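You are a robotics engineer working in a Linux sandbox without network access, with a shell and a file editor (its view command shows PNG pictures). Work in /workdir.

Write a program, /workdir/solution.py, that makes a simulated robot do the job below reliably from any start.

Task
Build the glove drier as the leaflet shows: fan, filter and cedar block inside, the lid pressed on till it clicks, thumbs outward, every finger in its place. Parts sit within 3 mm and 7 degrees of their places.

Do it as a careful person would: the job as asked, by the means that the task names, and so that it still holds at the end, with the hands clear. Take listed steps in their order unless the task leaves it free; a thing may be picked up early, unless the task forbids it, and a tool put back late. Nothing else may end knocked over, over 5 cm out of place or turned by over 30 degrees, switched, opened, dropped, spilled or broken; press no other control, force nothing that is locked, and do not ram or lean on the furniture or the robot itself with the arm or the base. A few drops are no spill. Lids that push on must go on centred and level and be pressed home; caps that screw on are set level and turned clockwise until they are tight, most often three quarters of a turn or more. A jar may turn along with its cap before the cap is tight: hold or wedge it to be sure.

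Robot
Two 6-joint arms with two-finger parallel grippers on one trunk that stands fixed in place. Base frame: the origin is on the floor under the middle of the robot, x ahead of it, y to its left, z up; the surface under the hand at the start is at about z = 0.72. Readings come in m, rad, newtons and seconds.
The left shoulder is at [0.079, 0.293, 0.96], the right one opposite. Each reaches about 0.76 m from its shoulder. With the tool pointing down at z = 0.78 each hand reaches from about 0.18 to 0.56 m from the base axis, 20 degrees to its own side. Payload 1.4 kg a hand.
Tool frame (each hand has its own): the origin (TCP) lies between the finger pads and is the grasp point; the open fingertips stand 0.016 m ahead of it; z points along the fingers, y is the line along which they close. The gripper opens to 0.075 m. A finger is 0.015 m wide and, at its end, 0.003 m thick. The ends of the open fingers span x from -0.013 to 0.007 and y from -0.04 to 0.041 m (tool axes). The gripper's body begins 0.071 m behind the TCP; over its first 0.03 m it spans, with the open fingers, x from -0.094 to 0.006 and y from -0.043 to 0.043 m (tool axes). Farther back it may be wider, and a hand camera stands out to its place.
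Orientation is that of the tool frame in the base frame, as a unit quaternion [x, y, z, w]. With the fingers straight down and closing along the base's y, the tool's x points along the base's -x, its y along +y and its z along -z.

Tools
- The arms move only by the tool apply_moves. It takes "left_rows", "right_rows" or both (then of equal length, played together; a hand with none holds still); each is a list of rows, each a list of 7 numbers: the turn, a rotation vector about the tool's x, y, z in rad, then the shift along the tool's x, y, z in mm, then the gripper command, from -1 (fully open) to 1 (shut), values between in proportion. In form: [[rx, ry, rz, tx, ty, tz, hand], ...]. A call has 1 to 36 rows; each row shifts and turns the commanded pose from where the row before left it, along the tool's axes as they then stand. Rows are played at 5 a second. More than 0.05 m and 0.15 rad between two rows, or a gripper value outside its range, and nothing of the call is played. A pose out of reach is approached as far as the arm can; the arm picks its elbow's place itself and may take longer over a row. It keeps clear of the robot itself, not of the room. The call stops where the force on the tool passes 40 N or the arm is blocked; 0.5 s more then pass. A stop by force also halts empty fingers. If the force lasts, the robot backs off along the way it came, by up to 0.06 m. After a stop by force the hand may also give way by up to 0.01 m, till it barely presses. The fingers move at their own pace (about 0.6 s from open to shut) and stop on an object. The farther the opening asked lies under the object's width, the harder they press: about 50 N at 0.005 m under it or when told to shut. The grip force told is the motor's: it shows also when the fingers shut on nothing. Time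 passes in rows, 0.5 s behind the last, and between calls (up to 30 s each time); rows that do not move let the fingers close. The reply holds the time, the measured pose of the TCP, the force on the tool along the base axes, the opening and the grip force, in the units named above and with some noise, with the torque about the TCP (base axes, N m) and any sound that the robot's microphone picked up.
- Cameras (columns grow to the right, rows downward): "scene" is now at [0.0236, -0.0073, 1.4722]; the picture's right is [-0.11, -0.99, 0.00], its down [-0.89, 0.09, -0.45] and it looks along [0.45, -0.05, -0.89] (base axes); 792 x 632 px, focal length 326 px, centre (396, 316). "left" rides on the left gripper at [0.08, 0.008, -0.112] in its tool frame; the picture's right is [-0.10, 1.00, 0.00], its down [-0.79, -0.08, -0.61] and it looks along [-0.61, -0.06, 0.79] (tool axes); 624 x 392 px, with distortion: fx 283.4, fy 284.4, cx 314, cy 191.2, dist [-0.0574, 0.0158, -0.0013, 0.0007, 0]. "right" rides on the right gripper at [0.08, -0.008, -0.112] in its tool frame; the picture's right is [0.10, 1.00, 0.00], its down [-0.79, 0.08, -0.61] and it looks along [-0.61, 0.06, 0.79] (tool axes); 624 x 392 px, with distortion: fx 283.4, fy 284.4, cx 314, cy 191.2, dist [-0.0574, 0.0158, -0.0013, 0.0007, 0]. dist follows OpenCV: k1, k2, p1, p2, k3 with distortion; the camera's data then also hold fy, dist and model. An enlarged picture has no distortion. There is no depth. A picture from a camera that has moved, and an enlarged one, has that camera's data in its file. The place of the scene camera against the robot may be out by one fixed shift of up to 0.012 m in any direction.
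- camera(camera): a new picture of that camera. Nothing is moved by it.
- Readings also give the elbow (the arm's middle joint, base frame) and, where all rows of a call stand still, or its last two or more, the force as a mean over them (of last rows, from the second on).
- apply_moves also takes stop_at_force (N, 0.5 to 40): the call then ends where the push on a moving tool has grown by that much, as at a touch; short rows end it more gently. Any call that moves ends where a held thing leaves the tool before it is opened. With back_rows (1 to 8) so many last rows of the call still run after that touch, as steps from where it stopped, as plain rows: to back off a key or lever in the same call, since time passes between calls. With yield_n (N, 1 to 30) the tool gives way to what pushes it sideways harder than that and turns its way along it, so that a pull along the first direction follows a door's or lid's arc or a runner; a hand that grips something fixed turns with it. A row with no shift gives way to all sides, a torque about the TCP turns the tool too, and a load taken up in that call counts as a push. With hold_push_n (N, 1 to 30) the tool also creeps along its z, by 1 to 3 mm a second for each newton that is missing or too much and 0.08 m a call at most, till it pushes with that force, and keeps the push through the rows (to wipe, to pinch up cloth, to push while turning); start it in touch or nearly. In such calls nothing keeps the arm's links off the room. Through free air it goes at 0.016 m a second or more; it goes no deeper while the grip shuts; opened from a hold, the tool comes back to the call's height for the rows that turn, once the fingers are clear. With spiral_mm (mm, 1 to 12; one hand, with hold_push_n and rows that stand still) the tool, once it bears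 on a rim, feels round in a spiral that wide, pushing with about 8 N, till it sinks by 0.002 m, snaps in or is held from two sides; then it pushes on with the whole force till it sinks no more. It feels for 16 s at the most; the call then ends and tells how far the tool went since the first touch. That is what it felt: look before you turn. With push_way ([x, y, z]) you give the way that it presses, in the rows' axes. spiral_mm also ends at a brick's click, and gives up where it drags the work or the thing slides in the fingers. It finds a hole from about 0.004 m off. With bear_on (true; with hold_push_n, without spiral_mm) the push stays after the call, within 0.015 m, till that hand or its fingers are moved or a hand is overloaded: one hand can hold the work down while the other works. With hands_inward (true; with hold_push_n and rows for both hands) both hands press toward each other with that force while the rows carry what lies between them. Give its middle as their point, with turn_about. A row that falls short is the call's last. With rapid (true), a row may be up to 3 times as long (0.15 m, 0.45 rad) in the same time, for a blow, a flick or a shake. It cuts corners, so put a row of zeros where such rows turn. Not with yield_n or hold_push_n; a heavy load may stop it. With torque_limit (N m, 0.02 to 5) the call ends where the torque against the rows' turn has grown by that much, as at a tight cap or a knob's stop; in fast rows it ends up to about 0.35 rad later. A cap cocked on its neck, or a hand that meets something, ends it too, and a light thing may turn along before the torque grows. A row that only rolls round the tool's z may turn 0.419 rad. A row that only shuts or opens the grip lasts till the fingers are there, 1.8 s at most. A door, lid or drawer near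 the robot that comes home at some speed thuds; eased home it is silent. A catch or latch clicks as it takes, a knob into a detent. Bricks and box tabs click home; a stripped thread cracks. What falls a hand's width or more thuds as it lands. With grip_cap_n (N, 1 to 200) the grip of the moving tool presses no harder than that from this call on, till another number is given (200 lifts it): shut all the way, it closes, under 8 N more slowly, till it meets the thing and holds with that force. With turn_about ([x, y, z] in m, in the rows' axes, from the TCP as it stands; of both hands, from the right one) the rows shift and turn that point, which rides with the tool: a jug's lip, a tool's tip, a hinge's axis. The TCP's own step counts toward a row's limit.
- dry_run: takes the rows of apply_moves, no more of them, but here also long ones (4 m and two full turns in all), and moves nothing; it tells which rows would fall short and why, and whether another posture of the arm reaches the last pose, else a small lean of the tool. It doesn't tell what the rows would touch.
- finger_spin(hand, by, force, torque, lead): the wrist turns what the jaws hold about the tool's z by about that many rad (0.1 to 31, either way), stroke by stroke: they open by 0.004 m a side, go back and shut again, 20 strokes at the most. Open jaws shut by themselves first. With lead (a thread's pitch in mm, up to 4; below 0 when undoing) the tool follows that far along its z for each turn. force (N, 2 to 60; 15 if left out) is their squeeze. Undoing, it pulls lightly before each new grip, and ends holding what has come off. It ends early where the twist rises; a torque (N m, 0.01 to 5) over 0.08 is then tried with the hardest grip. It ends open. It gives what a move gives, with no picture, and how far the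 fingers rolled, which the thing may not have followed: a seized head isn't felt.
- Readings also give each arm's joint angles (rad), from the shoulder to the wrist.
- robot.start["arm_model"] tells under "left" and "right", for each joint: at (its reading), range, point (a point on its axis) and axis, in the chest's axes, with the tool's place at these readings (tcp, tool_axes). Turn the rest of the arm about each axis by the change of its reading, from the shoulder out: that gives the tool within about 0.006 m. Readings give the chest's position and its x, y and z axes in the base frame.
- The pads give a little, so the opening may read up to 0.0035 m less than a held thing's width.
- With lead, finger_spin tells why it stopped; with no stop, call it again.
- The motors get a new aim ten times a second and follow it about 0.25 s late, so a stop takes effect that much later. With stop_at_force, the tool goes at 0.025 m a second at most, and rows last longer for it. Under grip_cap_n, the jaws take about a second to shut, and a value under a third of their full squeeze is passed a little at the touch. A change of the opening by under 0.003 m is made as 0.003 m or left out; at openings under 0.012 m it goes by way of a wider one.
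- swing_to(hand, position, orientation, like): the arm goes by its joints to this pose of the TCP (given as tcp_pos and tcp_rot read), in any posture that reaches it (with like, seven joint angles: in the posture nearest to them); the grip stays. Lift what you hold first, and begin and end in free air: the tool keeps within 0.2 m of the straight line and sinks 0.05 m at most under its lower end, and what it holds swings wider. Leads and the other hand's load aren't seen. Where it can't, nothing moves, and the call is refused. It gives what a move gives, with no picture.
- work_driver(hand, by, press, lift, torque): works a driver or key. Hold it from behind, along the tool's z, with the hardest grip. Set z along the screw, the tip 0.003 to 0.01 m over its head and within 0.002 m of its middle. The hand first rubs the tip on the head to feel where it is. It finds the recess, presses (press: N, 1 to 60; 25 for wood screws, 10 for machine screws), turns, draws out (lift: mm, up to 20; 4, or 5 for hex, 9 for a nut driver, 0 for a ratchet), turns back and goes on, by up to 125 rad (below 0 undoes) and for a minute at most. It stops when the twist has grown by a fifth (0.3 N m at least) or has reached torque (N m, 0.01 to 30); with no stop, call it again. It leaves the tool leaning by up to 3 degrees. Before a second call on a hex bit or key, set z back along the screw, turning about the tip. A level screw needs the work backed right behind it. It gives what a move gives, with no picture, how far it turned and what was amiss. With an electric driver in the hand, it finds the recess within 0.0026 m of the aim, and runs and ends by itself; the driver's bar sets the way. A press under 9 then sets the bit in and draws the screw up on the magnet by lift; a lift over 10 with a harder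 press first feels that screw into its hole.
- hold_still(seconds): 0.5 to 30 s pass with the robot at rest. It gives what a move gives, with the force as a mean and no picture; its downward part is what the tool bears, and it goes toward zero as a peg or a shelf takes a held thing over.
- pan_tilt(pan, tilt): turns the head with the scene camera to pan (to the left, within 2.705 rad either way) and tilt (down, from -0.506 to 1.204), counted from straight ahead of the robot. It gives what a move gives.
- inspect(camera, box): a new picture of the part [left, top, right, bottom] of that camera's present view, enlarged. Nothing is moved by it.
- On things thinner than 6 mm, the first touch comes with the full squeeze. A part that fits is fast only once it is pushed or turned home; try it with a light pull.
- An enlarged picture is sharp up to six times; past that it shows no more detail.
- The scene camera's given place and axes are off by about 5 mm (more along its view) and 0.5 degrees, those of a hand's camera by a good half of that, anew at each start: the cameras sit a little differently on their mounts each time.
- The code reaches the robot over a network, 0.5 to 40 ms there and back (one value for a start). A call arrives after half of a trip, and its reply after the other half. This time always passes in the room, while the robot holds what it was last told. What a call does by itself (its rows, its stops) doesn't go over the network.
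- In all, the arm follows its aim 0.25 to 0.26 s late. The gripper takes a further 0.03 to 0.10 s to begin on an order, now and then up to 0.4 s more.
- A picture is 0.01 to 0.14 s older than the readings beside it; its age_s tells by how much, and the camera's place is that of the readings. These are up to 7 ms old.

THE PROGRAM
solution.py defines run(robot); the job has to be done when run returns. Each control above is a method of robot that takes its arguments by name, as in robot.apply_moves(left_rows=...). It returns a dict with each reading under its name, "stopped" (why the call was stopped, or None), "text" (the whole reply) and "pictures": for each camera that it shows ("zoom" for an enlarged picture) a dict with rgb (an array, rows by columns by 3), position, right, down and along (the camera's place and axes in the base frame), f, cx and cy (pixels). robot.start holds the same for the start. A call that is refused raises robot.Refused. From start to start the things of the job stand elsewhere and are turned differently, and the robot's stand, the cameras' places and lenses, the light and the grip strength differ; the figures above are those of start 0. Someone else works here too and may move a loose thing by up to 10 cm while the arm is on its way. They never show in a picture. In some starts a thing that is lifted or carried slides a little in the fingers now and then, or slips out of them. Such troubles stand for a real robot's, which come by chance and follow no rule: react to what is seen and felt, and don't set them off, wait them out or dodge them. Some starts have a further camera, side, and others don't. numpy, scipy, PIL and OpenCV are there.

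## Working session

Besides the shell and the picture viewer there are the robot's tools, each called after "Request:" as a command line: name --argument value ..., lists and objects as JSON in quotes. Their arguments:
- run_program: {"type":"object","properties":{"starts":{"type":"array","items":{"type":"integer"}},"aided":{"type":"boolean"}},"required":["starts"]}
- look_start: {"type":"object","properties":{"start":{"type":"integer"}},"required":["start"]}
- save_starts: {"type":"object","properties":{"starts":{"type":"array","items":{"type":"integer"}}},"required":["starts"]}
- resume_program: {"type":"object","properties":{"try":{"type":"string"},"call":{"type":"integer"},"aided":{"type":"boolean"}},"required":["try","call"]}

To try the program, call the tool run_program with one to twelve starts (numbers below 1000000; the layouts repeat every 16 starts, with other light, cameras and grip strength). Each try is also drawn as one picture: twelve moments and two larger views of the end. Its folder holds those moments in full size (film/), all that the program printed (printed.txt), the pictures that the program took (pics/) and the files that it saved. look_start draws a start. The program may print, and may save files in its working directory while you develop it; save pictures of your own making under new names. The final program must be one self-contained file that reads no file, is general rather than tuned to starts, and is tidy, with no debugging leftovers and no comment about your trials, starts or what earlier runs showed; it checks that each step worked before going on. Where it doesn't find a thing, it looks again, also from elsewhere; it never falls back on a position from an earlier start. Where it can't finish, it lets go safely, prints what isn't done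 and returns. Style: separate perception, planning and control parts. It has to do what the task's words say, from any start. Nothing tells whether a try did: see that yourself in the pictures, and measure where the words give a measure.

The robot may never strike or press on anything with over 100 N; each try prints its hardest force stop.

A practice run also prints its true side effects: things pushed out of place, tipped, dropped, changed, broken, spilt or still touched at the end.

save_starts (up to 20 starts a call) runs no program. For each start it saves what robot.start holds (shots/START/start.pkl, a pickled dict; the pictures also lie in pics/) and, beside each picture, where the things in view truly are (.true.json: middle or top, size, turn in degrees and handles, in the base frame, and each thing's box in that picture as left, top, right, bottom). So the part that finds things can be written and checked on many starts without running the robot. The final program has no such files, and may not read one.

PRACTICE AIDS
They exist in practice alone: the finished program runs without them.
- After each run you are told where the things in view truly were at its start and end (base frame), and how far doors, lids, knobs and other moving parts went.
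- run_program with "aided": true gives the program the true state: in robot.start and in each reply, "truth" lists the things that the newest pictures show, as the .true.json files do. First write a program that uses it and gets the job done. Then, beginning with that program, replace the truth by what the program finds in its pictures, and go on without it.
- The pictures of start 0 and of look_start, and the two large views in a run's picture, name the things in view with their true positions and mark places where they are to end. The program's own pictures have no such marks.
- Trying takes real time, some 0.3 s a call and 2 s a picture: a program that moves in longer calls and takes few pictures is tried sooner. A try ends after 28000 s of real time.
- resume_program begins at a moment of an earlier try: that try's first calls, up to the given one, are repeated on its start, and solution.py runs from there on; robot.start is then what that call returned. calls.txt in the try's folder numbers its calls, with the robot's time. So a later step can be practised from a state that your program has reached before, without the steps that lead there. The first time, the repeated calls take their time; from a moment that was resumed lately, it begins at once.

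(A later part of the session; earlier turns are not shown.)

```bash
cd /workdir; cat src/c_kinematics.py src/d_fitting.py
```

```text
# ======================================================================================
# The arms' kinematics
# ======================================================================================

SIDES = {"left": 1, "right": -1}
JOINT_RANGE = np.array([[-2.58, 2.58], [-1.53, 2.05], [.035, 3.05], [-1.535, 1.535], [.035, 3.1], [-2.059, 2.059]])
UPPER_ARM, FOREARM, WRIST, HAND = .264, (.245, .06), .074, np.array([.044, 0, .1663])
DOWNWARD = np.diag([-1., 1, -1])
JOINT_AXES = np.array([Z, Y, Y, Y, -X, Z])
LINKS = [shift(.06, 0, .96), pose(None, (.02, 0, 0)), pose(rot(-Y * np.pi / 2), (0, 0, UPPER_ARM)),
         pose(rot(-Y * np.pi / 2), (FOREARM[0], 0, FOREARM[1])), pose(rot(X * np.pi / 2), (0, 0, -WRIST)),
         pose(DOWNWARD)]
LINK_MASSES = [(1, (0, 0, .13), 1.2), (2, (.12, 0, .05), .9), (3, (0, 0, -.04), .45), (4, (0, 0, -.02), .4),
               (5, (.005, 0, .07), .6)]


def turns(axis, angles):
    """Poses that turn about one axis by each of the angles."""
    K = np.zeros((4, 4))
    K[:3, :3] = np.cross(np.eye(3), axis)
    angles = np.asarray(angles)[..., None, None]
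    return np.eye(4) + np.sin(angles) * K + (1 - np.cos(angles)) * (K @ K)


def link_frames(q, side):
    """The frames of the six links and of the tool, for joint angles of shape (..., 6)."""
    T, frames = shift(0, .3 * side, 0), []
    for joint, (link, axis) in enumerate(zip(LINKS, JOINT_AXES)):
        T = T @ link @ turns(axis, q[..., joint])
        frames.append(T)
    return frames + [T @ pose(None, HAND)]


def tool_pose(q, side):
    return link_frames(q, side)[-1]


def joint_angles(T, side):
    """The joint angles that put the tool at poses of shape (..., 4, 4); NaN where out of reach."""
    wrist = T[..., :3, 3] - T[..., :3, :3] @ HAND - (.06, .3 * side, .96)
    q1 = np.arctan2(wrist[..., 1], wrist[..., 0])
    R = turns(Z, -q1) @ T
    q5 = np.arccos(np.clip(R[..., 1, 2], -1, 1))
    pitch = np.arctan2(-R[..., 0, 2], -R[..., 2, 2])
    out = np.hypot(wrist[..., 0], wrist[..., 1]) - .02 + WRIST * np.sin(pitch)
    up = wrist[..., 2] + WRIST * np.cos(pitch)
    a, b, d = UPPER_ARM, np.hypot(*FOREARM), np.hypot(out, up)
    with np.errstate(invalid="ignore"):
        q2 = np.arctan2(out, up) - np.arccos((a * a + d * d - b * b) / (2 * a * d))
        q3 = np.pi - np.arccos((a * a + b * b - d * d) / (2 * a * b)) + np.arctan2(FOREARM[1], FOREARM[0])
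    roll = DOWNWARD @ (turns(X, q5 - np.pi / 2) @ turns(Y, -pitch) @ R)[..., :3, :3]
    return np.stack([q1, q2, q3, pitch - q2 - q3 + np.pi, q5, np.arctan2(roll[..., 1, 0], roll[..., 0, 0])], -1)


def joint_room(q):
    """How far, in rad, a posture is from the joints' ends, a stretched elbow and a locked wrist."""
    low, high = JOINT_RANGE[:, 0] + [0, 0, .36, 0, .2, 0], JOINT_RANGE[:, 1] - [0, 0, .1, 0, .2, 0]
    return np.nan_to_num(np.minimum(q - low, high - q).min(-1), nan=-1)


def jacobian(q, side):
    """Shift and turn of the tool, in the base's axes, for each joint."""
    frames = link_frames(q, side)
    axes = np.array([T[:3, :3] @ axis for T, axis in zip(frames, JOINT_AXES)])
    return np.vstack([np.cross(axes, [frames[-1][:3, 3] - T[:3, 3] for T in frames[:6]]).T, axes.T])


def gravity_torques(q, side):
    """Rough torques of the arm's weight about its joints."""
    frames, torques = link_frames(q, side), np.zeros(q.shape)
    for link, centre, mass in LINK_MASSES:
        weight_at = (frames[link] @ np.r_[centre, 1])[..., :3]
        for joint, T in enumerate(frames[:link + 1]):
            moment = np.cross(weight_at - T[..., :3, 3], -9.81 * mass * Z)
            torques[..., joint] += (moment * (T[..., :3, :3] @ JOINT_AXES[joint])).sum(-1)
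    return torques


class Calibration:
    """Where an arm's tool truly is for given joint readings: a Kalman filter fed by the hand's camera.

    The state is in six groups of six: the arm's mount, each joint's offset, sag and backlash, the
    tool's mount, and what is left over near the present posture.
    """

    MOUNT, OFFSET, SAG, BACKLASH, TOOL, REST = (slice(6 * k, 6 * k + 6) for k in range(6))
    SPREAD = np.r_[[12 * MM] * 3, [.012] * 3, [.035] * 6, 0, .002, .002, .012, .012, .012, [.0008] * 6,
                   [1.5 * MM] * 3, [.006] * 3, [.7 * MM] * 3, [.003] * 3]
    PIVOT = shift(.4, 0, .75)

    def __init__(self, side, q):
        self.side, self.q, self.slack = side, q, np.zeros(6)
        self.x, self.P = np.zeros(36), np.diag(self.SPREAD ** 2)
        self.x[self.BACKLASH] = -.0012

    def _mount(self):
        return twisted(self.PIVOT, self.x[self.MOUNT]) @ inv(self.PIVOT)

    def _tool(self):
        return twisted(np.eye(4), self.x[self.TOOL] + self.x[self.REST])

    def _bend(self, q):
        return self.x[self.OFFSET] + self.x[self.SAG] * gravity_torques(q, self.side) + self.x[self.BACKLASH] * self.slack

    def frames(self, q):
        """The true frames of the links and the tool, for readings of shape (..., 6)."""
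        mount = self._mount()
        frames = [mount @ T for T in link_frames(q + self._bend(q), self.side)]
        return frames[:6] + [frames[6] @ self._tool()]

    def pose(self, q):
        return self.frames(q)[-1]

    def readings(self, T):
        """The joint readings at which the tool truly stands at the poses T; NaN where out of reach."""
        true = joint_angles(inv(self._mount()) @ T @ inv(self._tool()), self.side)
        return true - self._bend(true - self.x[self.OFFSET])

    def advance(self, q):
        """The joints have moved on to q."""
        step, self.q = q - self.q, q
        self.slack = np.clip(self.slack + step / .002, -1, 1)
        kept = np.ones(36)
        kept[self.REST] = np.exp(-norm(step) / .5)
        self.x *= kept
        self.P = self.P * np.outer(kept, kept) + np.diag((1 - kept ** 2 + 2e-5 * norm(step)) * self.SPREAD ** 2)

    def _slope(self):
        T = self.pose(self.q)
        to_tool = np.kron(np.eye(2), T[:3, :3].T)
        mount = np.eye(6)
        mount[:3, 3:] = np.cross(np.eye(3), T[:3, 3] - self.PIVOT[:3, 3]).T
        J = to_tool @ jacobian(self.q + self._bend(self.q), self.side)
        return np.hstack([to_tool @ mount, J, J * gravity_torques(self.q, self.side), J * self.slack, np.eye(6), np.eye(6)])

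    def covariance(self):
        """Of the tool's pose, in its own axes."""
        H = self._slope()
        return H @ self.P @ H.T

    def learn(self, T, covariance):
        """Take in the tool's pose as fitted to pictures, starting from this filter's own belief."""
        H, before = self._slope(), self.covariance()
        gain = self.P @ H.T @ np.linalg.inv(before)
        for _ in range(2):
            self.x += gain @ twist(self.pose(self.q), T)
        self.P -= gain @ (before - covariance) @ gain.T
        self.P[self.REST, self.REST] += np.diag(self.SPREAD[self.REST] ** 2) * .1
# ======================================================================================
# Perception: fitting the models to the edges in pictures
# ======================================================================================

class View:
    """A picture without distortion and the frame of the camera that took it."""

    def __init__(self, image, f, centre, frame):
        self.image, self.f, self.centre, self.frame = image, f, np.array(centre, float), frame
        self.size = np.array(image.shape[1::-1])
        self._blurred = {}

    @staticmethod
    def mount(picture):
        """The camera's pose as the robot reports it."""
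        axes = np.array([picture["right"], picture["down"], picture["along"]], float).T
        return pose(Rotation.from_matrix(axes).as_matrix(), picture["position"])

    @classmethod
    def of(cls, picture, frame):
        return cls(picture["rgb"], picture["f"], (picture["cx"] - .5, picture["cy"] - .5), frame)

    def project(self, points):
        local = carry(inv(self.frame.T), points)
        return self.f * local[..., :2] / np.maximum(local[..., 2:], 1e-3) + self.centre

    def rays(self, pixels):
        flat = (np.asarray(pixels, float) - self.centre) / self.f
        return unit(np.concatenate([flat, np.ones(flat.shape[:-1] + (1,))], -1)) @ self.frame.T[:3, :3].T

    def at_height(self, pixels, z):
        ways, origin = self.rays(pixels), self.frame.T[:3, 3]
        return origin + ways * (z - origin[2]) / ways[..., 2:]

    def shows(self, pixels, margin=3):
        return ((pixels > margin) & (pixels < self.size - 1 - margin)).all(-1)

    def box_round(self, points, margin, most_zoom):
        """A part of the picture, of the same proportions, that holds the points."""
        pixels = np.clip(self.project(points), 0, self.size)
        low, high = pixels.min(0) - margin, pixels.max(0) + margin
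        size = np.round(self.size * np.clip(((high - low) / self.size).max(), 1 / most_zoom, 1))
        corner = np.round(np.clip((low + high - size) / 2, 0, self.size - size))
        return [*corner, *(corner + size)]

    def shrunk(self, k):
        w, h = self.size // k
        small = cv2.resize(self.image[:h * k, :w * k], (w, h), interpolation=cv2.INTER_AREA)
        return View(small, self.f / k, (self.centre + .5) / k - .5, self.frame)

    def cropped(self, points, margin):
        pixels = self.project(points)
        low = np.clip(pixels.min(0) - margin, 0, self.size - 8).astype(int)
        high = np.clip(pixels.max(0) + margin, low + 8, self.size).astype(int)
        return View(self.image[low[1]:high[1], low[0]:high[0]], self.f, self.centre - low, self.frame)

    def paint(self, mask, shape, T, value=1):
        """Fill the silhouette of a shape at a pose into a mask."""
        for solid in shape.bulk:
            local = carry(inv(self.frame.T) @ T, solid.corners)
            if local[:, 2].min() < .02:
                local = cut_at_depth(local, .02)
            if len(local):
                pixels = np.clip(self.f * local[:, :2] / local[:, 2:] + self.centre, -3e4, 3e4)
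                outline = cv2.convexHull(pixels.astype(np.float32))
                cv2.fillConvexPoly(mask, np.round(outline * 8).astype(np.int32), value, cv2.LINE_4, 3)
        return mask

    def colours(self, pixels, blur=.8):
        """Colours at an array (rows, columns, 2) of pixels."""
        if blur not in self._blurred:
            self._blurred[blur] = cv2.GaussianBlur(self.image.astype(np.float32), (0, 0), blur)
        return cv2.remap(self._blurred[blur], pixels.astype(np.float32), None, cv2.INTER_LINEAR,
                         borderMode=cv2.BORDER_REPLICATE)


def cut_at_depth(points, depth):
    """Points whose hull is the part of the given points' hull that lies beyond a depth."""
    far, near = points[points[:, 2] >= depth], points[points[:, 2] < depth]
    share = (far[:, None, 2:] - depth) / (far[:, None, 2:] - near[:, 2:])
    return np.vstack([far, (far[:, None] + share * (near - far[:, None])).reshape(-1, 3)])


def shaded(colours, normals):
    """Light comes from above: faces look the darker the less they face up, and dark ones the more so."""
    side = .42 + .25 * (colours.mean(1, keepdims=True) / 228) ** 2
    return colours * (side + (1 - side) * np.maximum(normals[:, 2:], -.3))


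def cast_rays(origin, ways, scene, own=None, own_solid=None):
    """Distance, expected colour and index of the first body that each ray meets."""
    distance, colour, which = np.full(len(ways), np.inf), np.full((len(ways), 3), 170.), np.full(len(ways), -1)
    for index, body in enumerate(scene):
        T, shape = body.T, body.shape
        to_middle = carry(T, shape.centre) - origin
        near = np.flatnonzero(to_middle @ to_middle - np.maximum(ways @ to_middle, 0) ** 2 < shape.reach ** 2)
        if len(near):
            skip = np.full(len(near), -1) if own is None else np.where(own[near] == index, own_solid[near], -1)
            t, solid, normal = shape.cast((origin - T[:3, 3]) @ T[:3, :3], ways[near] @ T[:3, :3], skip)
            first = t < distance[near]
            distance[near[first]], which[near[first]] = t[first], index
            colour[near[first]] = shaded(shape.colours[solid[first]], normal[first] @ T[:3, :3].T)
    return distance, colour, which


class Outline:
    """The edge points of some bodies that a view should show, with the change of colour across each."""

    def __init__(self, view, bodies, scene, most=260):
        self.view, self.bodies = view, bodies
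        scene = list(bodies) + [b for b in scene if b not in bodies]
        origin = view.frame.T[:3, 3]
        parts = [self._edges_of(index, body, origin, 2 * most) for index, body in enumerate(bodies)]
        own, solid, local, world, outward, inner, outer, rim = (np.concatenate(c) for c in zip(*parts))
        aim = world + outward * np.where(rim, .3 * MM, 0)[:, None] - origin
        distance, behind, _ = cast_rays(origin, unit(aim), scene, own, solid)
        change = np.where(rim[:, None], behind, outer) - inner
        keep = np.flatnonzero((distance > norm(aim) - 1.6 * MM) & (norm(change) > 18))
        keep = np.concatenate([self._thinned(keep[own[keep] == index], most) for index in range(len(bodies))])
        self.own, self.local, self.rim = own[keep], local[keep], rim[keep]
        self.trust = np.where(rim & (distance < norm(aim) + 2 * MM), .25, 1.)[keep]   # shadows blur contact lines
        self.change, self.contrast = unit(change[keep]), norm(change[keep])
        world, outward = world[keep], outward[keep]
        self.normal = unit(view.project(world + outward * .1 * MM) - view.project(world))
        along = unit(view.project(world + np.cross(unit(world - origin), outward) * .1 * MM) - view.project(world))
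        self.normal = unit(self.normal - along * (self.normal * along).sum(1)[:, None])
        self.pixels_per_m = view.f / norm(world - origin)

    @staticmethod
    def _thinned(indices, most):
        return indices if len(indices) <= most else indices[np.linspace(0, len(indices) - 1, most).astype(int)]

    def _edges_of(self, index, body, origin, most):
        shape, T = body.shape, body.T
        R = T[:3, :3]
        to_eye = unit((origin - T[:3, 3]) @ R - shape.edge_points)
        facing = np.einsum("nkc,nc->nk", shape.edge_normals, to_eye) * np.where(shape.edge_bare, 1, 0)
        seen = facing > 1e-6
        sharp = (shape.edge_normals[:, 0] * shape.edge_normals[:, 1]).sum(1) < .8
        plain = shape.edge_radius < 1.6 * MM
        rim = seen[:, 0] != seen[:, 1]
        use = np.flatnonzero(rim | (seen.all(1) & sharp & plain & (facing.min(1) > .12)))
        use = use[self.view.shows(self.view.project(carry(T, shape.edge_points[use])))]
        use = self._thinned(use, 2 * most)
        rim, front = rim[use], facing[use].argmax(1)
        near, far = shape.edge_normals[use, front], shape.edge_normals[use, 1 - front]
        outward = unit(np.cross(shape.edge_ways[use], to_eye[use]))
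        outward *= np.sign((outward * (far - near * (near * far).sum(1)[:, None])).sum(1) + 1e-12)[:, None]
        buried = ~shape.edge_bare[use].all(1)
        bulge = np.where(buried[:, None], near, np.where(rim[:, None], outward, unit(near + far)))
        local = shape.edge_points[use] + bulge * shape.edge_radius[use, None]
        colour = shape.colours[shape.edge_solid[use]]
        return (np.full(len(use), index), shape.edge_solid[use], local, carry(T, local), outward @ R.T,
                shaded(colour, near @ R.T), shaded(colour, far @ R.T), rim)

    def __len__(self):
        return len(self.own)

    def world(self):
        points = np.empty_like(self.local)
        for index, body in enumerate(self.bodies):
            points[self.own == index] = carry(body.T, self.local[self.own == index])
        return points

    def response(self, pixels, span, blur):
        """Strength of the expected colour step at whole-pixel offsets along each normal."""
        offsets = np.arange(-span - 1, span + 2)[None, :, None] * self.normal[:, None]
        along = self.normal[:, None, ::-1] * [1, -1]
        colours = sum(self.view.colours(pixels[:, None] + offsets + along * k, blur) for k in (-1.3, 0, 1.3)) / 3
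        level = np.einsum("nkc,nc->nk", colours, self.change)
        return (level[:, 2:] - level[:, :-2]) * (.9 + blur) / self.contrast[:, None]

    def match(self, spread):
        """For each point, where along its normal the likeliest edge lies, and how clear it is."""
        pixels = self.view.project(self.world())
        span = int(np.ceil(2.2 * spread)) + 2
        strength = self.response(pixels, span, .8)
        before, here, after = strength[:, :-2], strength[:, 1:-1], strength[:, 2:]
        peak = (here >= before) & (here > after) & (here * self.contrast[:, None] > 7) & (here > .1)
        offset = np.arange(1 - span, span) + .5 * (before - after) / np.minimum(before - 2 * here + after, -1e-6)
        merit = np.where(peak, np.minimum(here, .7) * np.exp(-.5 * (offset / spread) ** 2), 0)
        rows, best = np.arange(len(self)), merit.argmax(1)
        found = (merit[rows, best] > 0) & self.view.shows(pixels)
        offset = np.where(found, offset[rows, best], 0)
        clarity = np.where(found, np.minimum(here[rows, best] * self.contrast / 30, 1) * self.trust, 0)
        return (pixels * self.normal).sum(1) + offset, offset, clarity

    def agreement(self, within=1.5):
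        """For each body: the share of its points that have an edge close by, and their number."""
        if not len(self):
            return [(0., 0)] * len(self.bodies)
        _, offset, clarity = self.match(within)
        good = (clarity > 0) & (np.abs(offset) < within)
        weight = np.minimum(self.contrast, 70) * self.trust
        mine = [self.own == index for index in range(len(self.bodies))]
        return [(float((good * weight)[m].sum() / max(weight[m].sum(), 1)), int(m.sum())) for m in mine]

    def scores(self, pixels, blur):
        """How well each of many placements (trials, points, 2) of the points lies on edges."""
        step = self.normal * max(blur, 1)
        across = self.view.colours(pixels + step, blur) - self.view.colours(pixels - step, blur)
        strength = np.einsum("tnc,nc->tn", across, self.change) / np.minimum(self.contrast, 110)
        return (np.clip(strength, -.1, .55) * self.view.shows(pixels)).mean(1)


class Prior:
    """Says that a frame is free to be fitted, and how far it may be from where it is now believed to be.

    `place` and `angle` are standard deviations, as one number or one for each of the given `axes`
    (default: the world's), about the point `pivot` of the frame.
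    """

    def __init__(self, frame, place, angle, axes=None, pivot=None):
        self.frame = frame
        pivot = (np.zeros(3) if frame.shape is None else frame.shape.centre) if pivot is None else pivot
        self.handle = pose(frame.T[:3, :3].T @ (np.eye(3) if axes is None else axes), pivot)
        self.mean = frame.local @ self.handle
        self.sigma = np.maximum(np.r_[np.broadcast_to(place, 3), np.broadcast_to(angle, 3)], 1e-6)
        self.information = np.diag(self.sigma ** -2)

    @classmethod
    def from_covariance(cls, frame, covariance):
        """For a covariance in the frame's own axes, about its origin."""
        prior = cls(frame, *np.sqrt(np.diag(covariance)).reshape(2, 3), frame.T[:3, :3], np.zeros(3))
        prior.information = np.linalg.inv(covariance)
        return prior

    def offset(self):
        return twist(self.mean, self.frame.local @ self.handle)

    def step(self, x):
        self.frame.local = rigid(twisted(self.frame.local @ self.handle, x) @ inv(self.handle))


def edge_jacobian(outline, world, priors):
    """How each edge point moves along its normal, in pixels, as the free frames move."""
    camera = outline.view.frame.T
    local = carry(inv(camera), world)
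    pull = np.c_[outline.normal, -(outline.normal * local[:, :2]).sum(1) / local[:, 2]]
    pull = (pull * outline.view.f / local[:, 2:]) @ camera[:3, :3].T
    J = np.zeros((len(world), 6 * len(priors)))
    for k, prior in enumerate(priors):
        sign = np.array([float(body.hangs_from(prior.frame)) for body in outline.bodies])[outline.own]
        sign = sign - outline.view.frame.hangs_from(prior.frame)
        if sign.any():
            T = prior.frame.T @ prior.handle
            J[:, 6 * k:6 * k + 3] = pull @ T[:3, :3] * sign[:, None]
            J[:, 6 * k + 3:6 * k + 6] = np.cross(world - T[:3, 3], pull) @ T[:3, :3] * sign[:, None]
    return J


def normal_equations(outline, rows, weight):
    """Sums of products of the rows, allowing for each body to look a little swollen or shrunk."""
    rims = (outline.own == np.arange(len(outline.bodies))[:, None]) * outline.rim * weight
    swell = .3 ** 2 + (.15 * MM * np.median(outline.pixels_per_m)) ** 2
    shared = rims @ rows
    return rows.T @ (rows * weight[:, None]) - shared.T @ (shared / (rims.sum(1) + 1 / swell)[:, None])


def fit(sights, priors, spreads=(6, 3.5, 2, 1.3), most=260):
    """Move the free frames till the models' edges lie on those of the pictures.

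    Each sight is (view, bodies to trace, bodies that may hide or back them). Returns the
    covariance of the result, in the priors' coordinates.
    """
    count = 6 * len(priors)
    H = np.eye(count)
    for level, spread in enumerate(spreads):
        if level % 2 == 0 or level == len(spreads) - 1:
            outlines = [o for o in (Outline(*sight, most) for sight in sights) if len(o)]
        for _ in range(2):
            matches = [outline.match(spread) for outline in outlines]
            for _ in range(2):
                H, g = np.zeros((count, count)), np.zeros(count)
                for k, prior in enumerate(priors):
                    H[6 * k:6 * k + 6, 6 * k:6 * k + 6] = prior.information
                    g[6 * k:6 * k + 6] = -prior.information @ prior.offset()
                for outline, (goal, _, clarity) in zip(outlines, matches):
                    world = outline.world()
                    miss = goal - (outline.view.project(world) * outline.normal).sum(1)
                    crowd = np.maximum(np.bincount(outline.own)[outline.own] / 40, 1)
                    variance = (.35 + .12 * spread) ** 2 + (.1 * MM * outline.pixels_per_m) ** 2
                    weight = clarity / (1 + (miss / (.6 * spread)) ** 2) ** 2 / crowd / variance
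                    equations = normal_equations(outline, np.c_[edge_jacobian(outline, world, priors), miss], weight)
                    H += equations[:-1, :-1]
                    g += equations[:-1, -1]
                x = np.linalg.solve(H, g)
                for k, prior in enumerate(priors):
                    prior.step(x[6 * k:6 * k + 6])
    return np.linalg.inv(H)


def search(sights, prior, trials, blur=2.):
    """Try many offsets (rows of six, in the prior's coordinates) of one frame and keep the best."""
    score, points = np.zeros(len(trials)), 0
    T = prior.frame.T @ prior.handle
    turns = Rotation.from_rotvec(trials[:, 3:]).as_matrix()
    for view, bodies, scene in sights:
        outline = Outline(view, bodies, scene, max(300 // len(bodies), 40))
        if not len(outline):
            continue
        local = carry(inv(T), outline.world())
        points += len(outline)
        for first in range(0, len(trials), 1000):
            some = slice(first, first + 1000)
            if view.frame.hangs_from(prior.frame):
                tried = (local - trials[some, None, :3]) @ turns[some]
            else:
                tried = local @ turns[some].transpose(0, 2, 1) + trials[some, None, :3]
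            score[some] += outline.scores(view.project(carry(T, tried)), blur) * len(outline)
    score = score / max(points, 1) - .002 * ((trials / prior.sigma) ** 2).sum(1)
    prior.step(trials[score.argmax()])
    return score.max()


def grid(*ranges):
    """All combinations of six offsets, each given as 0 or as (reach, step)."""
    axes = [np.arange(-round(r[0] / r[1]), round(r[0] / r[1]) + 1) * r[1] if r else [0.] for r in ranges]
    return np.stack(np.meshgrid(*axes), -1).reshape(-1, 6)
```

```bash
cd /workdir; cat src/e1_world.py src/e2_survey.py
```

```text
# ======================================================================================
# Perception: what is known of the table
# ======================================================================================

def corners_of(*bodies):
    return np.vstack([carry(body.T, body.shape.corners) for body in bodies])


class World:
    """Everything on and round the table, in the robot's base frame."""

    def __init__(self):
        self.mat = Frame(shift(.45, 0, .729), None, mat_shape(), "mat")
        self.table = Frame(None, self.mat, block((-272, 600), 596, (-40, -9), WOOD), "table")
        self.plate = Frame(None, None, PLATE, "the robot's plate")
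        self.walls = [Frame(None, self.mat, block((-700, 700), (side * 598, side * 700), (-9, 900), GREY), "wall")
                      for side in (1, -1)]
        self.clutter, self.parts = [], []

    def bodies(self):
        """What is known well enough to be drawn."""
        return [self.mat, self.table, self.plate] + self.walls + self.parts

    def all_of(self, kind):
        return [part for part in self.parts if part.kind is kind]

    def ground(self, points):
        """The height of the mat or the table under points."""
        local = carry(inv(self.mat.T), points)[..., :2]
        on_mat = ((local > self.mat.shape.low[:2]) & (local < self.mat.shape.high[:2])).all(-1)
        return self.mat.T[2, 3] - np.where(on_mat, 0, MAT_THICKNESS)

    def floors(self, kind, point):
        """The heights at which a part may rest about a point: on the table, the mat, the base's floor or the lid."""
        floors = np.unique(self.ground(point + box(7 * MM, 7 * MM, 0)))
        for large, top in () if kind.large else ((BASE, 8 * MM), (LID, 4 * MM)):
            for support in self.all_of(large):
                if (np.abs(carry(inv(support.T), point)[:2]) < support.shape.high[:2] - 4 * MM).all():
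                    floors = np.maximum(floors[-1:], support.T[2, 3] + top)
        return floors

    def put_down(self, part, eye, floor=None):
        """Slide a part along the line of sight from `eye` till it rests on a floor, or else on what is under it."""
        way = (part.middle - eye) / (part.middle - eye)[2]
        part.T = moved(part.T, way * ((floor or self.mat.T[2, 3]) - corners_of(part)[:, 2].min()))
        if floor is None:
            corners, under = corners_of(part), self.floors(part.kind, part.middle)[0]
            if under <= self.mat.T[2, 3]:
                under = self.ground(corners - way * MAT_THICKNESS / 2)
            part.T = moved(part.T, way * (under - corners[:, 2]).max())

    def lies_flat(self, part):
        height = np.abs(corners_of(part)[:, 2].min() - self.floors(part.kind, part.middle)).min()
        return part.kind.off_rest(part.T[2, :3]) < 1.5 * DEG and height < 1.5 * MM

    def can_stay(self, part):
        """Whether a part would stay as it is posed: clear of the others, with its weight over what it touches."""
        skin = carry(part.T, part.shape.skin(max(3 * MM, part.shape.reach / 15)))
        near = [body for body in [self.mat, self.table] + self.parts
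                if body is not part and norm(body.middle - part.middle) < body.shape.reach + part.shape.reach]
        gaps = np.min([body.shape.distance(carry(inv(body.T), skin)) for body in near], 0)
        sunk = self.ground(skin[:, None] + box(2.5 * MM, 2.5 * MM, 0)).min(1) - skin[:, 2]
        if (gaps < -3 * MM).mean() > .03 or sunk.max() > 4 * MM:
            return False
        feet = skin[gaps < 2.5 * MM, :2].astype(np.float32)
        return len(feet) > 2 and cv2.pointPolygonTest(cv2.convexHull(feet), tuple(part.middle[:2]), True) > -3 * MM

    def loose_prior(self, part, place=3 * MM, angle=4 * DEG):
        if self.lies_flat(part):
            return Prior(part, (place, place, .3 * MM), (.3 * DEG, .3 * DEG, angle))
        return Prior(part, (place, place, 1.5 * MM), angle)

    def in_work_area(self, point):
        x, y, _ = carry(inv(self.mat.T), point)
        return -.31 < x < .3 and abs(y) < .6


class Head:
    """The scene camera, turned once to look down on the table."""

    def __init__(self, robot):
        self.robot = robot
        robot.pan_tilt(pan=0., tilt=1.05)
        picture = robot.camera(camera="scene")["pictures"]["scene"]
        self.frame = Frame(View.mount(picture))
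        self.whole = View.of(picture, self.frame)

    def _enlarged(self, box):
        return View.of(self.robot.inspect(camera="scene", box=[int(v) for v in box])["pictures"]["zoom"], self.frame)

    def picture(self, points):
        """An enlarged picture that holds the points."""
        return self._enlarged(self.whole.box_round(points, 8, 6))

    def mosaic(self, zoom=3):
        """Enlarged pictures of all that the arms can reach, joined into one view."""
        pixels = self.whole.project(box((.13, .76), .66, (.72, .72)))
        tile, low, high = self.whole.size // zoom, pixels.min(0), pixels.max(0)
        counts = np.minimum(np.ceil((high - low) / tile), zoom).astype(int)
        first = np.clip((low + high - counts * tile) // 2, 0, self.whole.size - counts * tile)
        views = [self._enlarged([*(first + tile * at), *(first + tile * at + tile)]) for at in np.ndindex(*counts)]
        offsets = [np.round(views[0].centre - view.centre).astype(int) for view in views]
        image = np.zeros((*(offsets[-1] + views[-1].size)[::-1], 3), np.uint8)
        for (left, top), view in zip(offsets, views):
            image[top:top + view.size[1], left:left + view.size[0]] = view.image
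        return View(image, views[0].f, views[0].centre, self.frame)


def locate_mat(world, view):
    """Find the mat by its green felt, and correct the scene camera's place by it and by the robot's plate."""
    small = view.shrunk(3)
    red, green, blue = cv2.split(cv2.GaussianBlur(small.image.astype(np.float32), (0, 0), 1))
    felt = cv2.morphologyEx((green > 1.11 * np.maximum(red, blue) + 2).astype(np.uint8), cv2.MORPH_OPEN, np.ones((5, 5)))
    _, labels, stats, _ = cv2.connectedComponentsWithStats(felt)
    areas = np.r_[0, stats[1:, cv2.CC_STAT_AREA]]
    points = small.at_height(np.argwhere(areas[labels] > .15 * areas.max())[:, ::-1], world.mat.T[2, 3])[:, :2]
    if len(points) < 500:
        raise Trouble("the mat isn't in view")
    yaw = (cv2.minAreaRect(points.astype(np.float32))[2] * DEG + np.pi / 4) % (np.pi / 2) - np.pi / 4
    x, y = (points @ rot(Z * yaw)[:2, :2]).T
    far = world.mat.shape.solids[1].corners[:, 0].max()
    world.mat.T = turn(Z, yaw) @ shift(x.max() - far, (y.min() + y.max()) / 2, world.mat.T[2, 3])
    mat, camera = Prior(world.mat, (.02, .02, 0), (0, 0, 2 * DEG)), Prior(view.frame, 8 * MM, .5 * DEG)
    on_mat = [(small, [world.mat], world.bodies())]
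    search(on_mat, mat, grid((.012, .002), (.012, .002), 0, 0, 0, (.02, .005)), 1.5)
    fit(on_mat, [mat, camera], (4, 3, 2))
    against_table = corners_of(world.table)[:, 0].min() < corners_of(world.plate)[:, 0].max() + 20 * MM
    traced = [world.mat] + [world.plate] * int(against_table)
    fit([(small, traced, world.bodies())], [mat, camera], (9, 9, 5, 3), 500)
    fit([(view, traced, world.bodies())], [mat, camera], (5, 3, 2, 1.3), 500)
    if Outline(view, [world.mat], world.bodies()).agreement()[0][0] < .5:
        raise Trouble("the mat's edges aren't where its felt is")
# ======================================================================================
# Perception: finding parts by their colours and silhouettes
# ======================================================================================

def hue_masks(view, world):
    """For each hue of the job, the pixels that show it, after a white balance on the mat and the table."""
    pixels = np.stack(np.meshgrid(*[np.linspace(2, n - 3, 40) for n in view.size]), -1)
    _, expected, which = cast_rays(view.frame.T[:3, 3], view.rays(pixels).reshape(-1, 3), world.bodies())
    ratios = (expected / (view.colours(pixels).reshape(-1, 3) + 1))[(which == 0) | (which == 1)]
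    gain = np.median(ratios, 0) if len(ratios) > 20 else np.ones(3)
    hue, sat, value = cv2.split(cv2.cvtColor((view.image * gain).astype(np.float32), cv2.COLOR_RGB2HSV))

    def band(low, high, least_sat, least_value=22):
        return ((hue - low) % 360 < high - low) & (sat > least_sat) & (value > least_value)

    rules = {"rust": band(-10, 26, .47, 30) | band(26, 38, .7, 170), "yellow": band(39, 64, .6, 45) | band(34, 39, .8, 35),
             "teal": band(162, 193, .35) | band(140, 162, .52, 40), "blue": band(193, 232, .35, 30),
             "purple": band(240, 320, .3),
             "ground": band(85, 155, .17, 38) & (sat < .45) | band(26, 58, .3, 70) | band(26, 58, .25, 130),
             "white": (value > 85) & (sat < .3), "black": (value <= 85) & (sat < .3) | (value < 32)}
    masks, taken = {}, np.zeros(hue.shape, bool)
    for name, rule in rules.items():
        masks[name], taken = rule & ~taken, rule | taken
    return masks


def opened(mask, size):
    kernel = cv2.getStructuringElement(cv2.MORPH_ELLIPSE, (size, size))
    return cv2.morphologyEx(mask.astype(np.uint8), cv2.MORPH_OPEN, kernel)


def attitudes(kind):
    """The ways in which a part of this kind can lie on level ground."""
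    for up in kind.ups:
        order = len(kind.symmetries) if up[2] == 1 else 1
        for yaw in np.arange(0, 2 * np.pi / order - 1e-6, (5 if kind.large else 15) * DEG):
            yield rot(Z * yaw) @ aligning(up, Z)


class Survey:
    """The parts that one view shows.

    `hands` are the robot's own bodies, which may hide them. A `witness` is another survey of the
    same state of things, whose picture helps to tell how a part lies.
    """

    PIXEL = 1.6 * MM

    def __init__(self, world, view, hands, witness=None):
        self.world, self.view, self.eye = world, view, view.frame.T[:3, 3]
        self.hands, self.witness = [body.copy() for body in hands], witness
        self.small = view.shrunk(max(round(view.f * self.PIXEL / (self.eye[2] - .72) / 1.15), 1))
        self.hues = hue_masks(self.small, world)
        self.behind = self._cover(world.walls + world.clutter, 3)
        self.hidden = self._cover([world.plate], 5) | self._cover(hands, 11)

    def _cover(self, bodies, grow):
        mask = np.zeros(self.small.image.shape[:2], np.uint8)
        for body in bodies:
            self.small.paint(mask, body.shape, body.T)
        return cv2.dilate(mask, np.ones((grow, grow))) > 0

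    def outline_clutter(self):
        """Wall off the big things that stand behind the mat, strip by strip from their front edges."""
        world, other = self.world, ~self.hues["ground"] & ~self.hidden
        big = cv2.dilate(opened(other & ~self.behind, 45), np.ones((25, 25))) & opened(other, 17)
        points = self.small.at_height(np.argwhere(big)[:, ::-1], world.mat.T[2, 3] - MAT_THICKNESS)
        x, y, _ = carry(inv(world.mat.T), points).T / MM
        solids = []
        for left in range(-600, 600, 40):
            front = np.min(x[(y > left - 3) & (y < left + 43) & (np.abs(y) < 580) & (x > 135)], initial=330) - 3
            solids.append(Solid(np.r_[box((front, 600), (left, left + 40), (-9, -9)),
                                      box((front + 130, 600), (left, left + 40), (270, 270))], WHITE, traced=False))
        world.clutter = [Frame(None, world.mat, Shape(solids), "things at the back")]
        self.behind |= self._cover(world.clutter, 3)

    def sees(self, points):
        """Which of the points are in the picture, with nothing known before them."""
        distance, _, _ = cast_rays(self.eye, unit(points - self.eye), self.world.bodies() + self.hands)
        return self.view.shows(self.view.project(points), 12) & (distance > norm(points - self.eye))

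    def _evidence(self, hue, ignoring=None):
        """A map: 1 where the hue is unaccounted for, -1 where the ground shows, about 0 where nothing can be told."""
        others, plain = [part for part in self.world.parts if part is not ignoring], hue in ("white", "black")
        alike = self._cover([part for part in others if plain or part.kind.hue == hue], 5)
        evidence = np.where(self._cover(others, 3), 0, np.where(self.behind, -1, -.15))
        evidence[self.hues["ground"]] = -1
        evidence[self.hues[hue]] = np.where(self.behind, 0 if plain else .5, 1)[self.hues[hue]]
        evidence[self.hidden | alike & (evidence > 0)] = 0
        return evidence.astype(np.float32)

    def _slide(self, kind, R, centre, evidence, reach):
        """The best place for a silhouette within `reach` pixels of `centre`, as a guess: (score, attitude, middle)."""
        T = pose(R, centre - R @ kind.shape.centre)
        pixels = self.small.project(carry(T, kind.shape.corners))
        low, high = np.floor(pixels.min(0)).astype(int), np.ceil(pixels.max(0)).astype(int) + 1
        if (high - low).max() > 600:
            return -np.inf, R, centre
        stamp = np.zeros((high - low)[::-1], np.float32)
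        View(stamp, self.small.f, self.small.centre - low, self.view.frame).paint(stamp, kind.shape, T)
        window = cv2.warpAffine(evidence, np.c_[np.eye(2), reach - low], tuple(high - low + 2 * reach), flags=cv2.INTER_NEAREST)
        _, best, _, at = cv2.minMaxLoc(cv2.matchTemplate(window, stamp, cv2.TM_CCORR))
        return best, R, self.small.at_height(self.small.project(centre) + at - reach, centre[2])

    def _tilted(self, kind, guess, evidence):
        """A guess with its attitude improved by small turns."""
        for step in np.array([10, 10, 10, 5]) * DEG:
            turned = [self._slide(kind, rot(axis * step) @ guess[1], guess[2], evidence, 5) for axis in (X, -X, Y, -Y, Z, -Z)]
            guess = max([guess] + turned, key=lambda g: g[0])
        return guess

    def sights(self, part):
        near = [body for body in self.world.bodies() if norm(body.middle - part.middle) < body.shape.reach + .15]
        sight = self.view.cropped(corners_of(part), 30), [part], near + self.hands
        return [sight] + (self.witness.sights(part) if self.witness else [])

    def rate(self, part, evidence=None):
        """How well the part explains the pictures and how much of it is seen, both from 0 to 1."""
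        evidence = self._evidence(part.kind.hue, part) if evidence is None else evidence
        inside = self.small.paint(np.zeros(evidence.shape, np.uint8), part.shape, part.T)
        left, top, width, height = cv2.boundingRect(inside)
        window = np.s_[max(top - 6, 0):top + height + 6, max(left - 6, 0):left + width + 6]
        inside, evidence = inside[window], evidence[window]
        ring = cv2.dilate(inside, np.ones((9, 9))) > cv2.dilate(inside, np.ones((5, 5)))
        core = evidence[cv2.erode(inside, np.ones((3, 3))) > 0]
        hits, misses = (core > 0).sum(), (core == -1).sum() + (evidence[ring] == 1).sum()
        shares, counts = np.array([Outline(*sight, 150).agreement(1.4)[0] for sight in self.sights(part)]).T
        framed = self.view.shows(self.view.project(corners_of(part))).mean()
        rating = shares @ counts / max(counts.sum(), 1) * hits / max(hits + 2 * misses, 1)
        return rating, (core != 0).sum() / max(len(core), 1) * framed

    def _try(self, kind, guess, evidence, floor=None):
        """Fit a guess to the edges, level on a floor or else freely; gives (merit, part)."""
        _, R, there = guess
        part, free = Part(kind, pose(R, there - R @ kind.shape.centre)), floor is None
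        height = 3 * MM if self.witness and free else .1 * MM
        for spreads in ((4, 2.5), (2, 1.3)):
            self.world.put_down(part, self.eye, floor)
            before = part.local
            fit(self.sights(part), [Prior(part, (5 * MM, 5 * MM, height), np.array([free, free, 1]) * 8 * DEG)], spreads, 120)
            part.keep_spin(before)
        rating, seen = self.rate(part, evidence)
        upright = part.T[2, 2] > .7
        plain = rating > .6 and upright and not free and len(self.world.floors(kind, part.middle)) == 1
        part.doubtful = seen < .5 or not (plain or self.witness)
        merit = rating * min(.65 + seen, 1) * self.world.in_work_area(part.middle)
        return merit * (1 - .08 * free - .06 * (not upright) - .25 * (not self.world.can_stay(part))), part

    def _explain(self, kind, blob, evidence):
        """The best pose for a part of this kind on a blob of pixels, as (merit, part)."""
        low, high = blob.min(0), blob.max(0)
        way = self.small.rays((low + high) / 2)
        centre = self.small.at_height((low + high) / 2, self.world.mat.T[2, 3] + .02)
        size = self.small.f * kind.shape.reach / norm(centre - self.eye)
        if len(blob) < size ** 2 * (.3 if kind.large else .04) or way[2] > -.3 or not self.world.in_work_area(centre):
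            return 0, None
        reach = int(max((high - low).max() / 2 - size / 2, size * .7))
        guesses = sorted((self._slide(kind, R, centre, evidence, reach) for R in attitudes(kind)), key=lambda g: -g[0])
        guesses = [g for g in guesses if g[0] > max(.7 * guesses[0][0], 0)]
        guesses = guesses[:4] + [g for g in guesses[4:] if g[1][2, 2] > .9][:1]
        tried = [(0, None)] + [self._try(kind, guess, evidence, floor) for guess in guesses
                               for floor in self.world.floors(kind, guess[2])]
        if max(merit for merit, _ in tried) < .75 and not kind.large:
            tilted = sorted((self._tilted(kind, guess, evidence) for guess in guesses), key=lambda g: -g[0])[:2]
            tried += [self._try(kind, guess, evidence) for guess in tilted + guesses[:2]]
        merit, part = max(tried, key=lambda t: t[0])
        if part and not self.witness and merit < .88:
            part.doubtful |= any(m > merit - .12 and abs(rival.T[2, 2] - part.T[2, 2]) > .3 for m, rival in tried if rival)
        return merit, part

    def find(self, wanted, least=.33):
        """Add parts of the wanted kinds to the world, one for each time that a kind is listed, best matches first."""
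        wanted, known = list(wanted), {}
        for hue in ("rust", "yellow", "teal", "purple", "blue", "white", "black"):
            while any(kind.hue == hue for kind in wanted):
                evidence = self._evidence(hue)
                joined = cv2.dilate(opened(evidence == 1, 3 if hue in ("white", "black") else 2), np.ones((5, 5)))
                count, labels = cv2.connectedComponents(joined)
                tried = [(0, None)]
                for blob in (cv2.findNonZero(((labels == k) & (evidence == 1)).astype(np.uint8)) for k in range(1, count)):
                    for kind in dict.fromkeys(kind for kind in wanted if kind.hue == hue):
                        key = kind, blob.tobytes()
                        if key not in known:
                            known[key] = self._explain(kind, blob[:, 0], evidence)
                        tried.append(known[key])
                merit, part = max(tried, key=lambda t: t[0])
                if merit < least:
                    break
                part.merit = merit
                self.world.parts.append(part)
                wanted.remove(part.kind)
                known = {key: result for key, result in known.items()
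                         if result[1] is None or norm(result[1].middle - part.middle) > 2 * part.shape.reach}

    def unchanged(self, part, earlier):
        """Whether the picture of a part's place is as it was in an earlier survey by the same camera."""
        inside = self._cover([part], 3) & ~self.hidden & ~earlier.hidden
        change = np.abs(self.small.image[inside].astype(int) - earlier.small.image[inside]).max(1, initial=0)
        return (change > 30).sum() <= .02 * len(change)

    def relocate(self, base):
        """Find the drier again, with all that is built into it, if it has been shifted."""
        built = [part for part in self.world.parts if part.hangs_from(base)]
        for reach in (0, .02, .12):
            before, coarse = base.T, [(self.small, built, self.world.bodies() + self.hands)]
            prior = Prior(base, (.05, .05, 0), (0, 0, .3))
            if reach:
                search(coarse, prior, grid((reach, .004), (reach, .004), 0, 0, 0, (.1 + 3 * reach, .03)))
                fit(coarse, [prior], (4, 3))
            fine = self.view, built, coarse[0][2]
            fit([fine], [prior], (3, 2, 1.3), 120)
            shares, counts = np.array(Outline(*fine, 120).agreement()).T
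            if shares @ counts > .55 * counts.sum():
                return
            base.T = before
        raise Trouble("the drier can't be made out")
```

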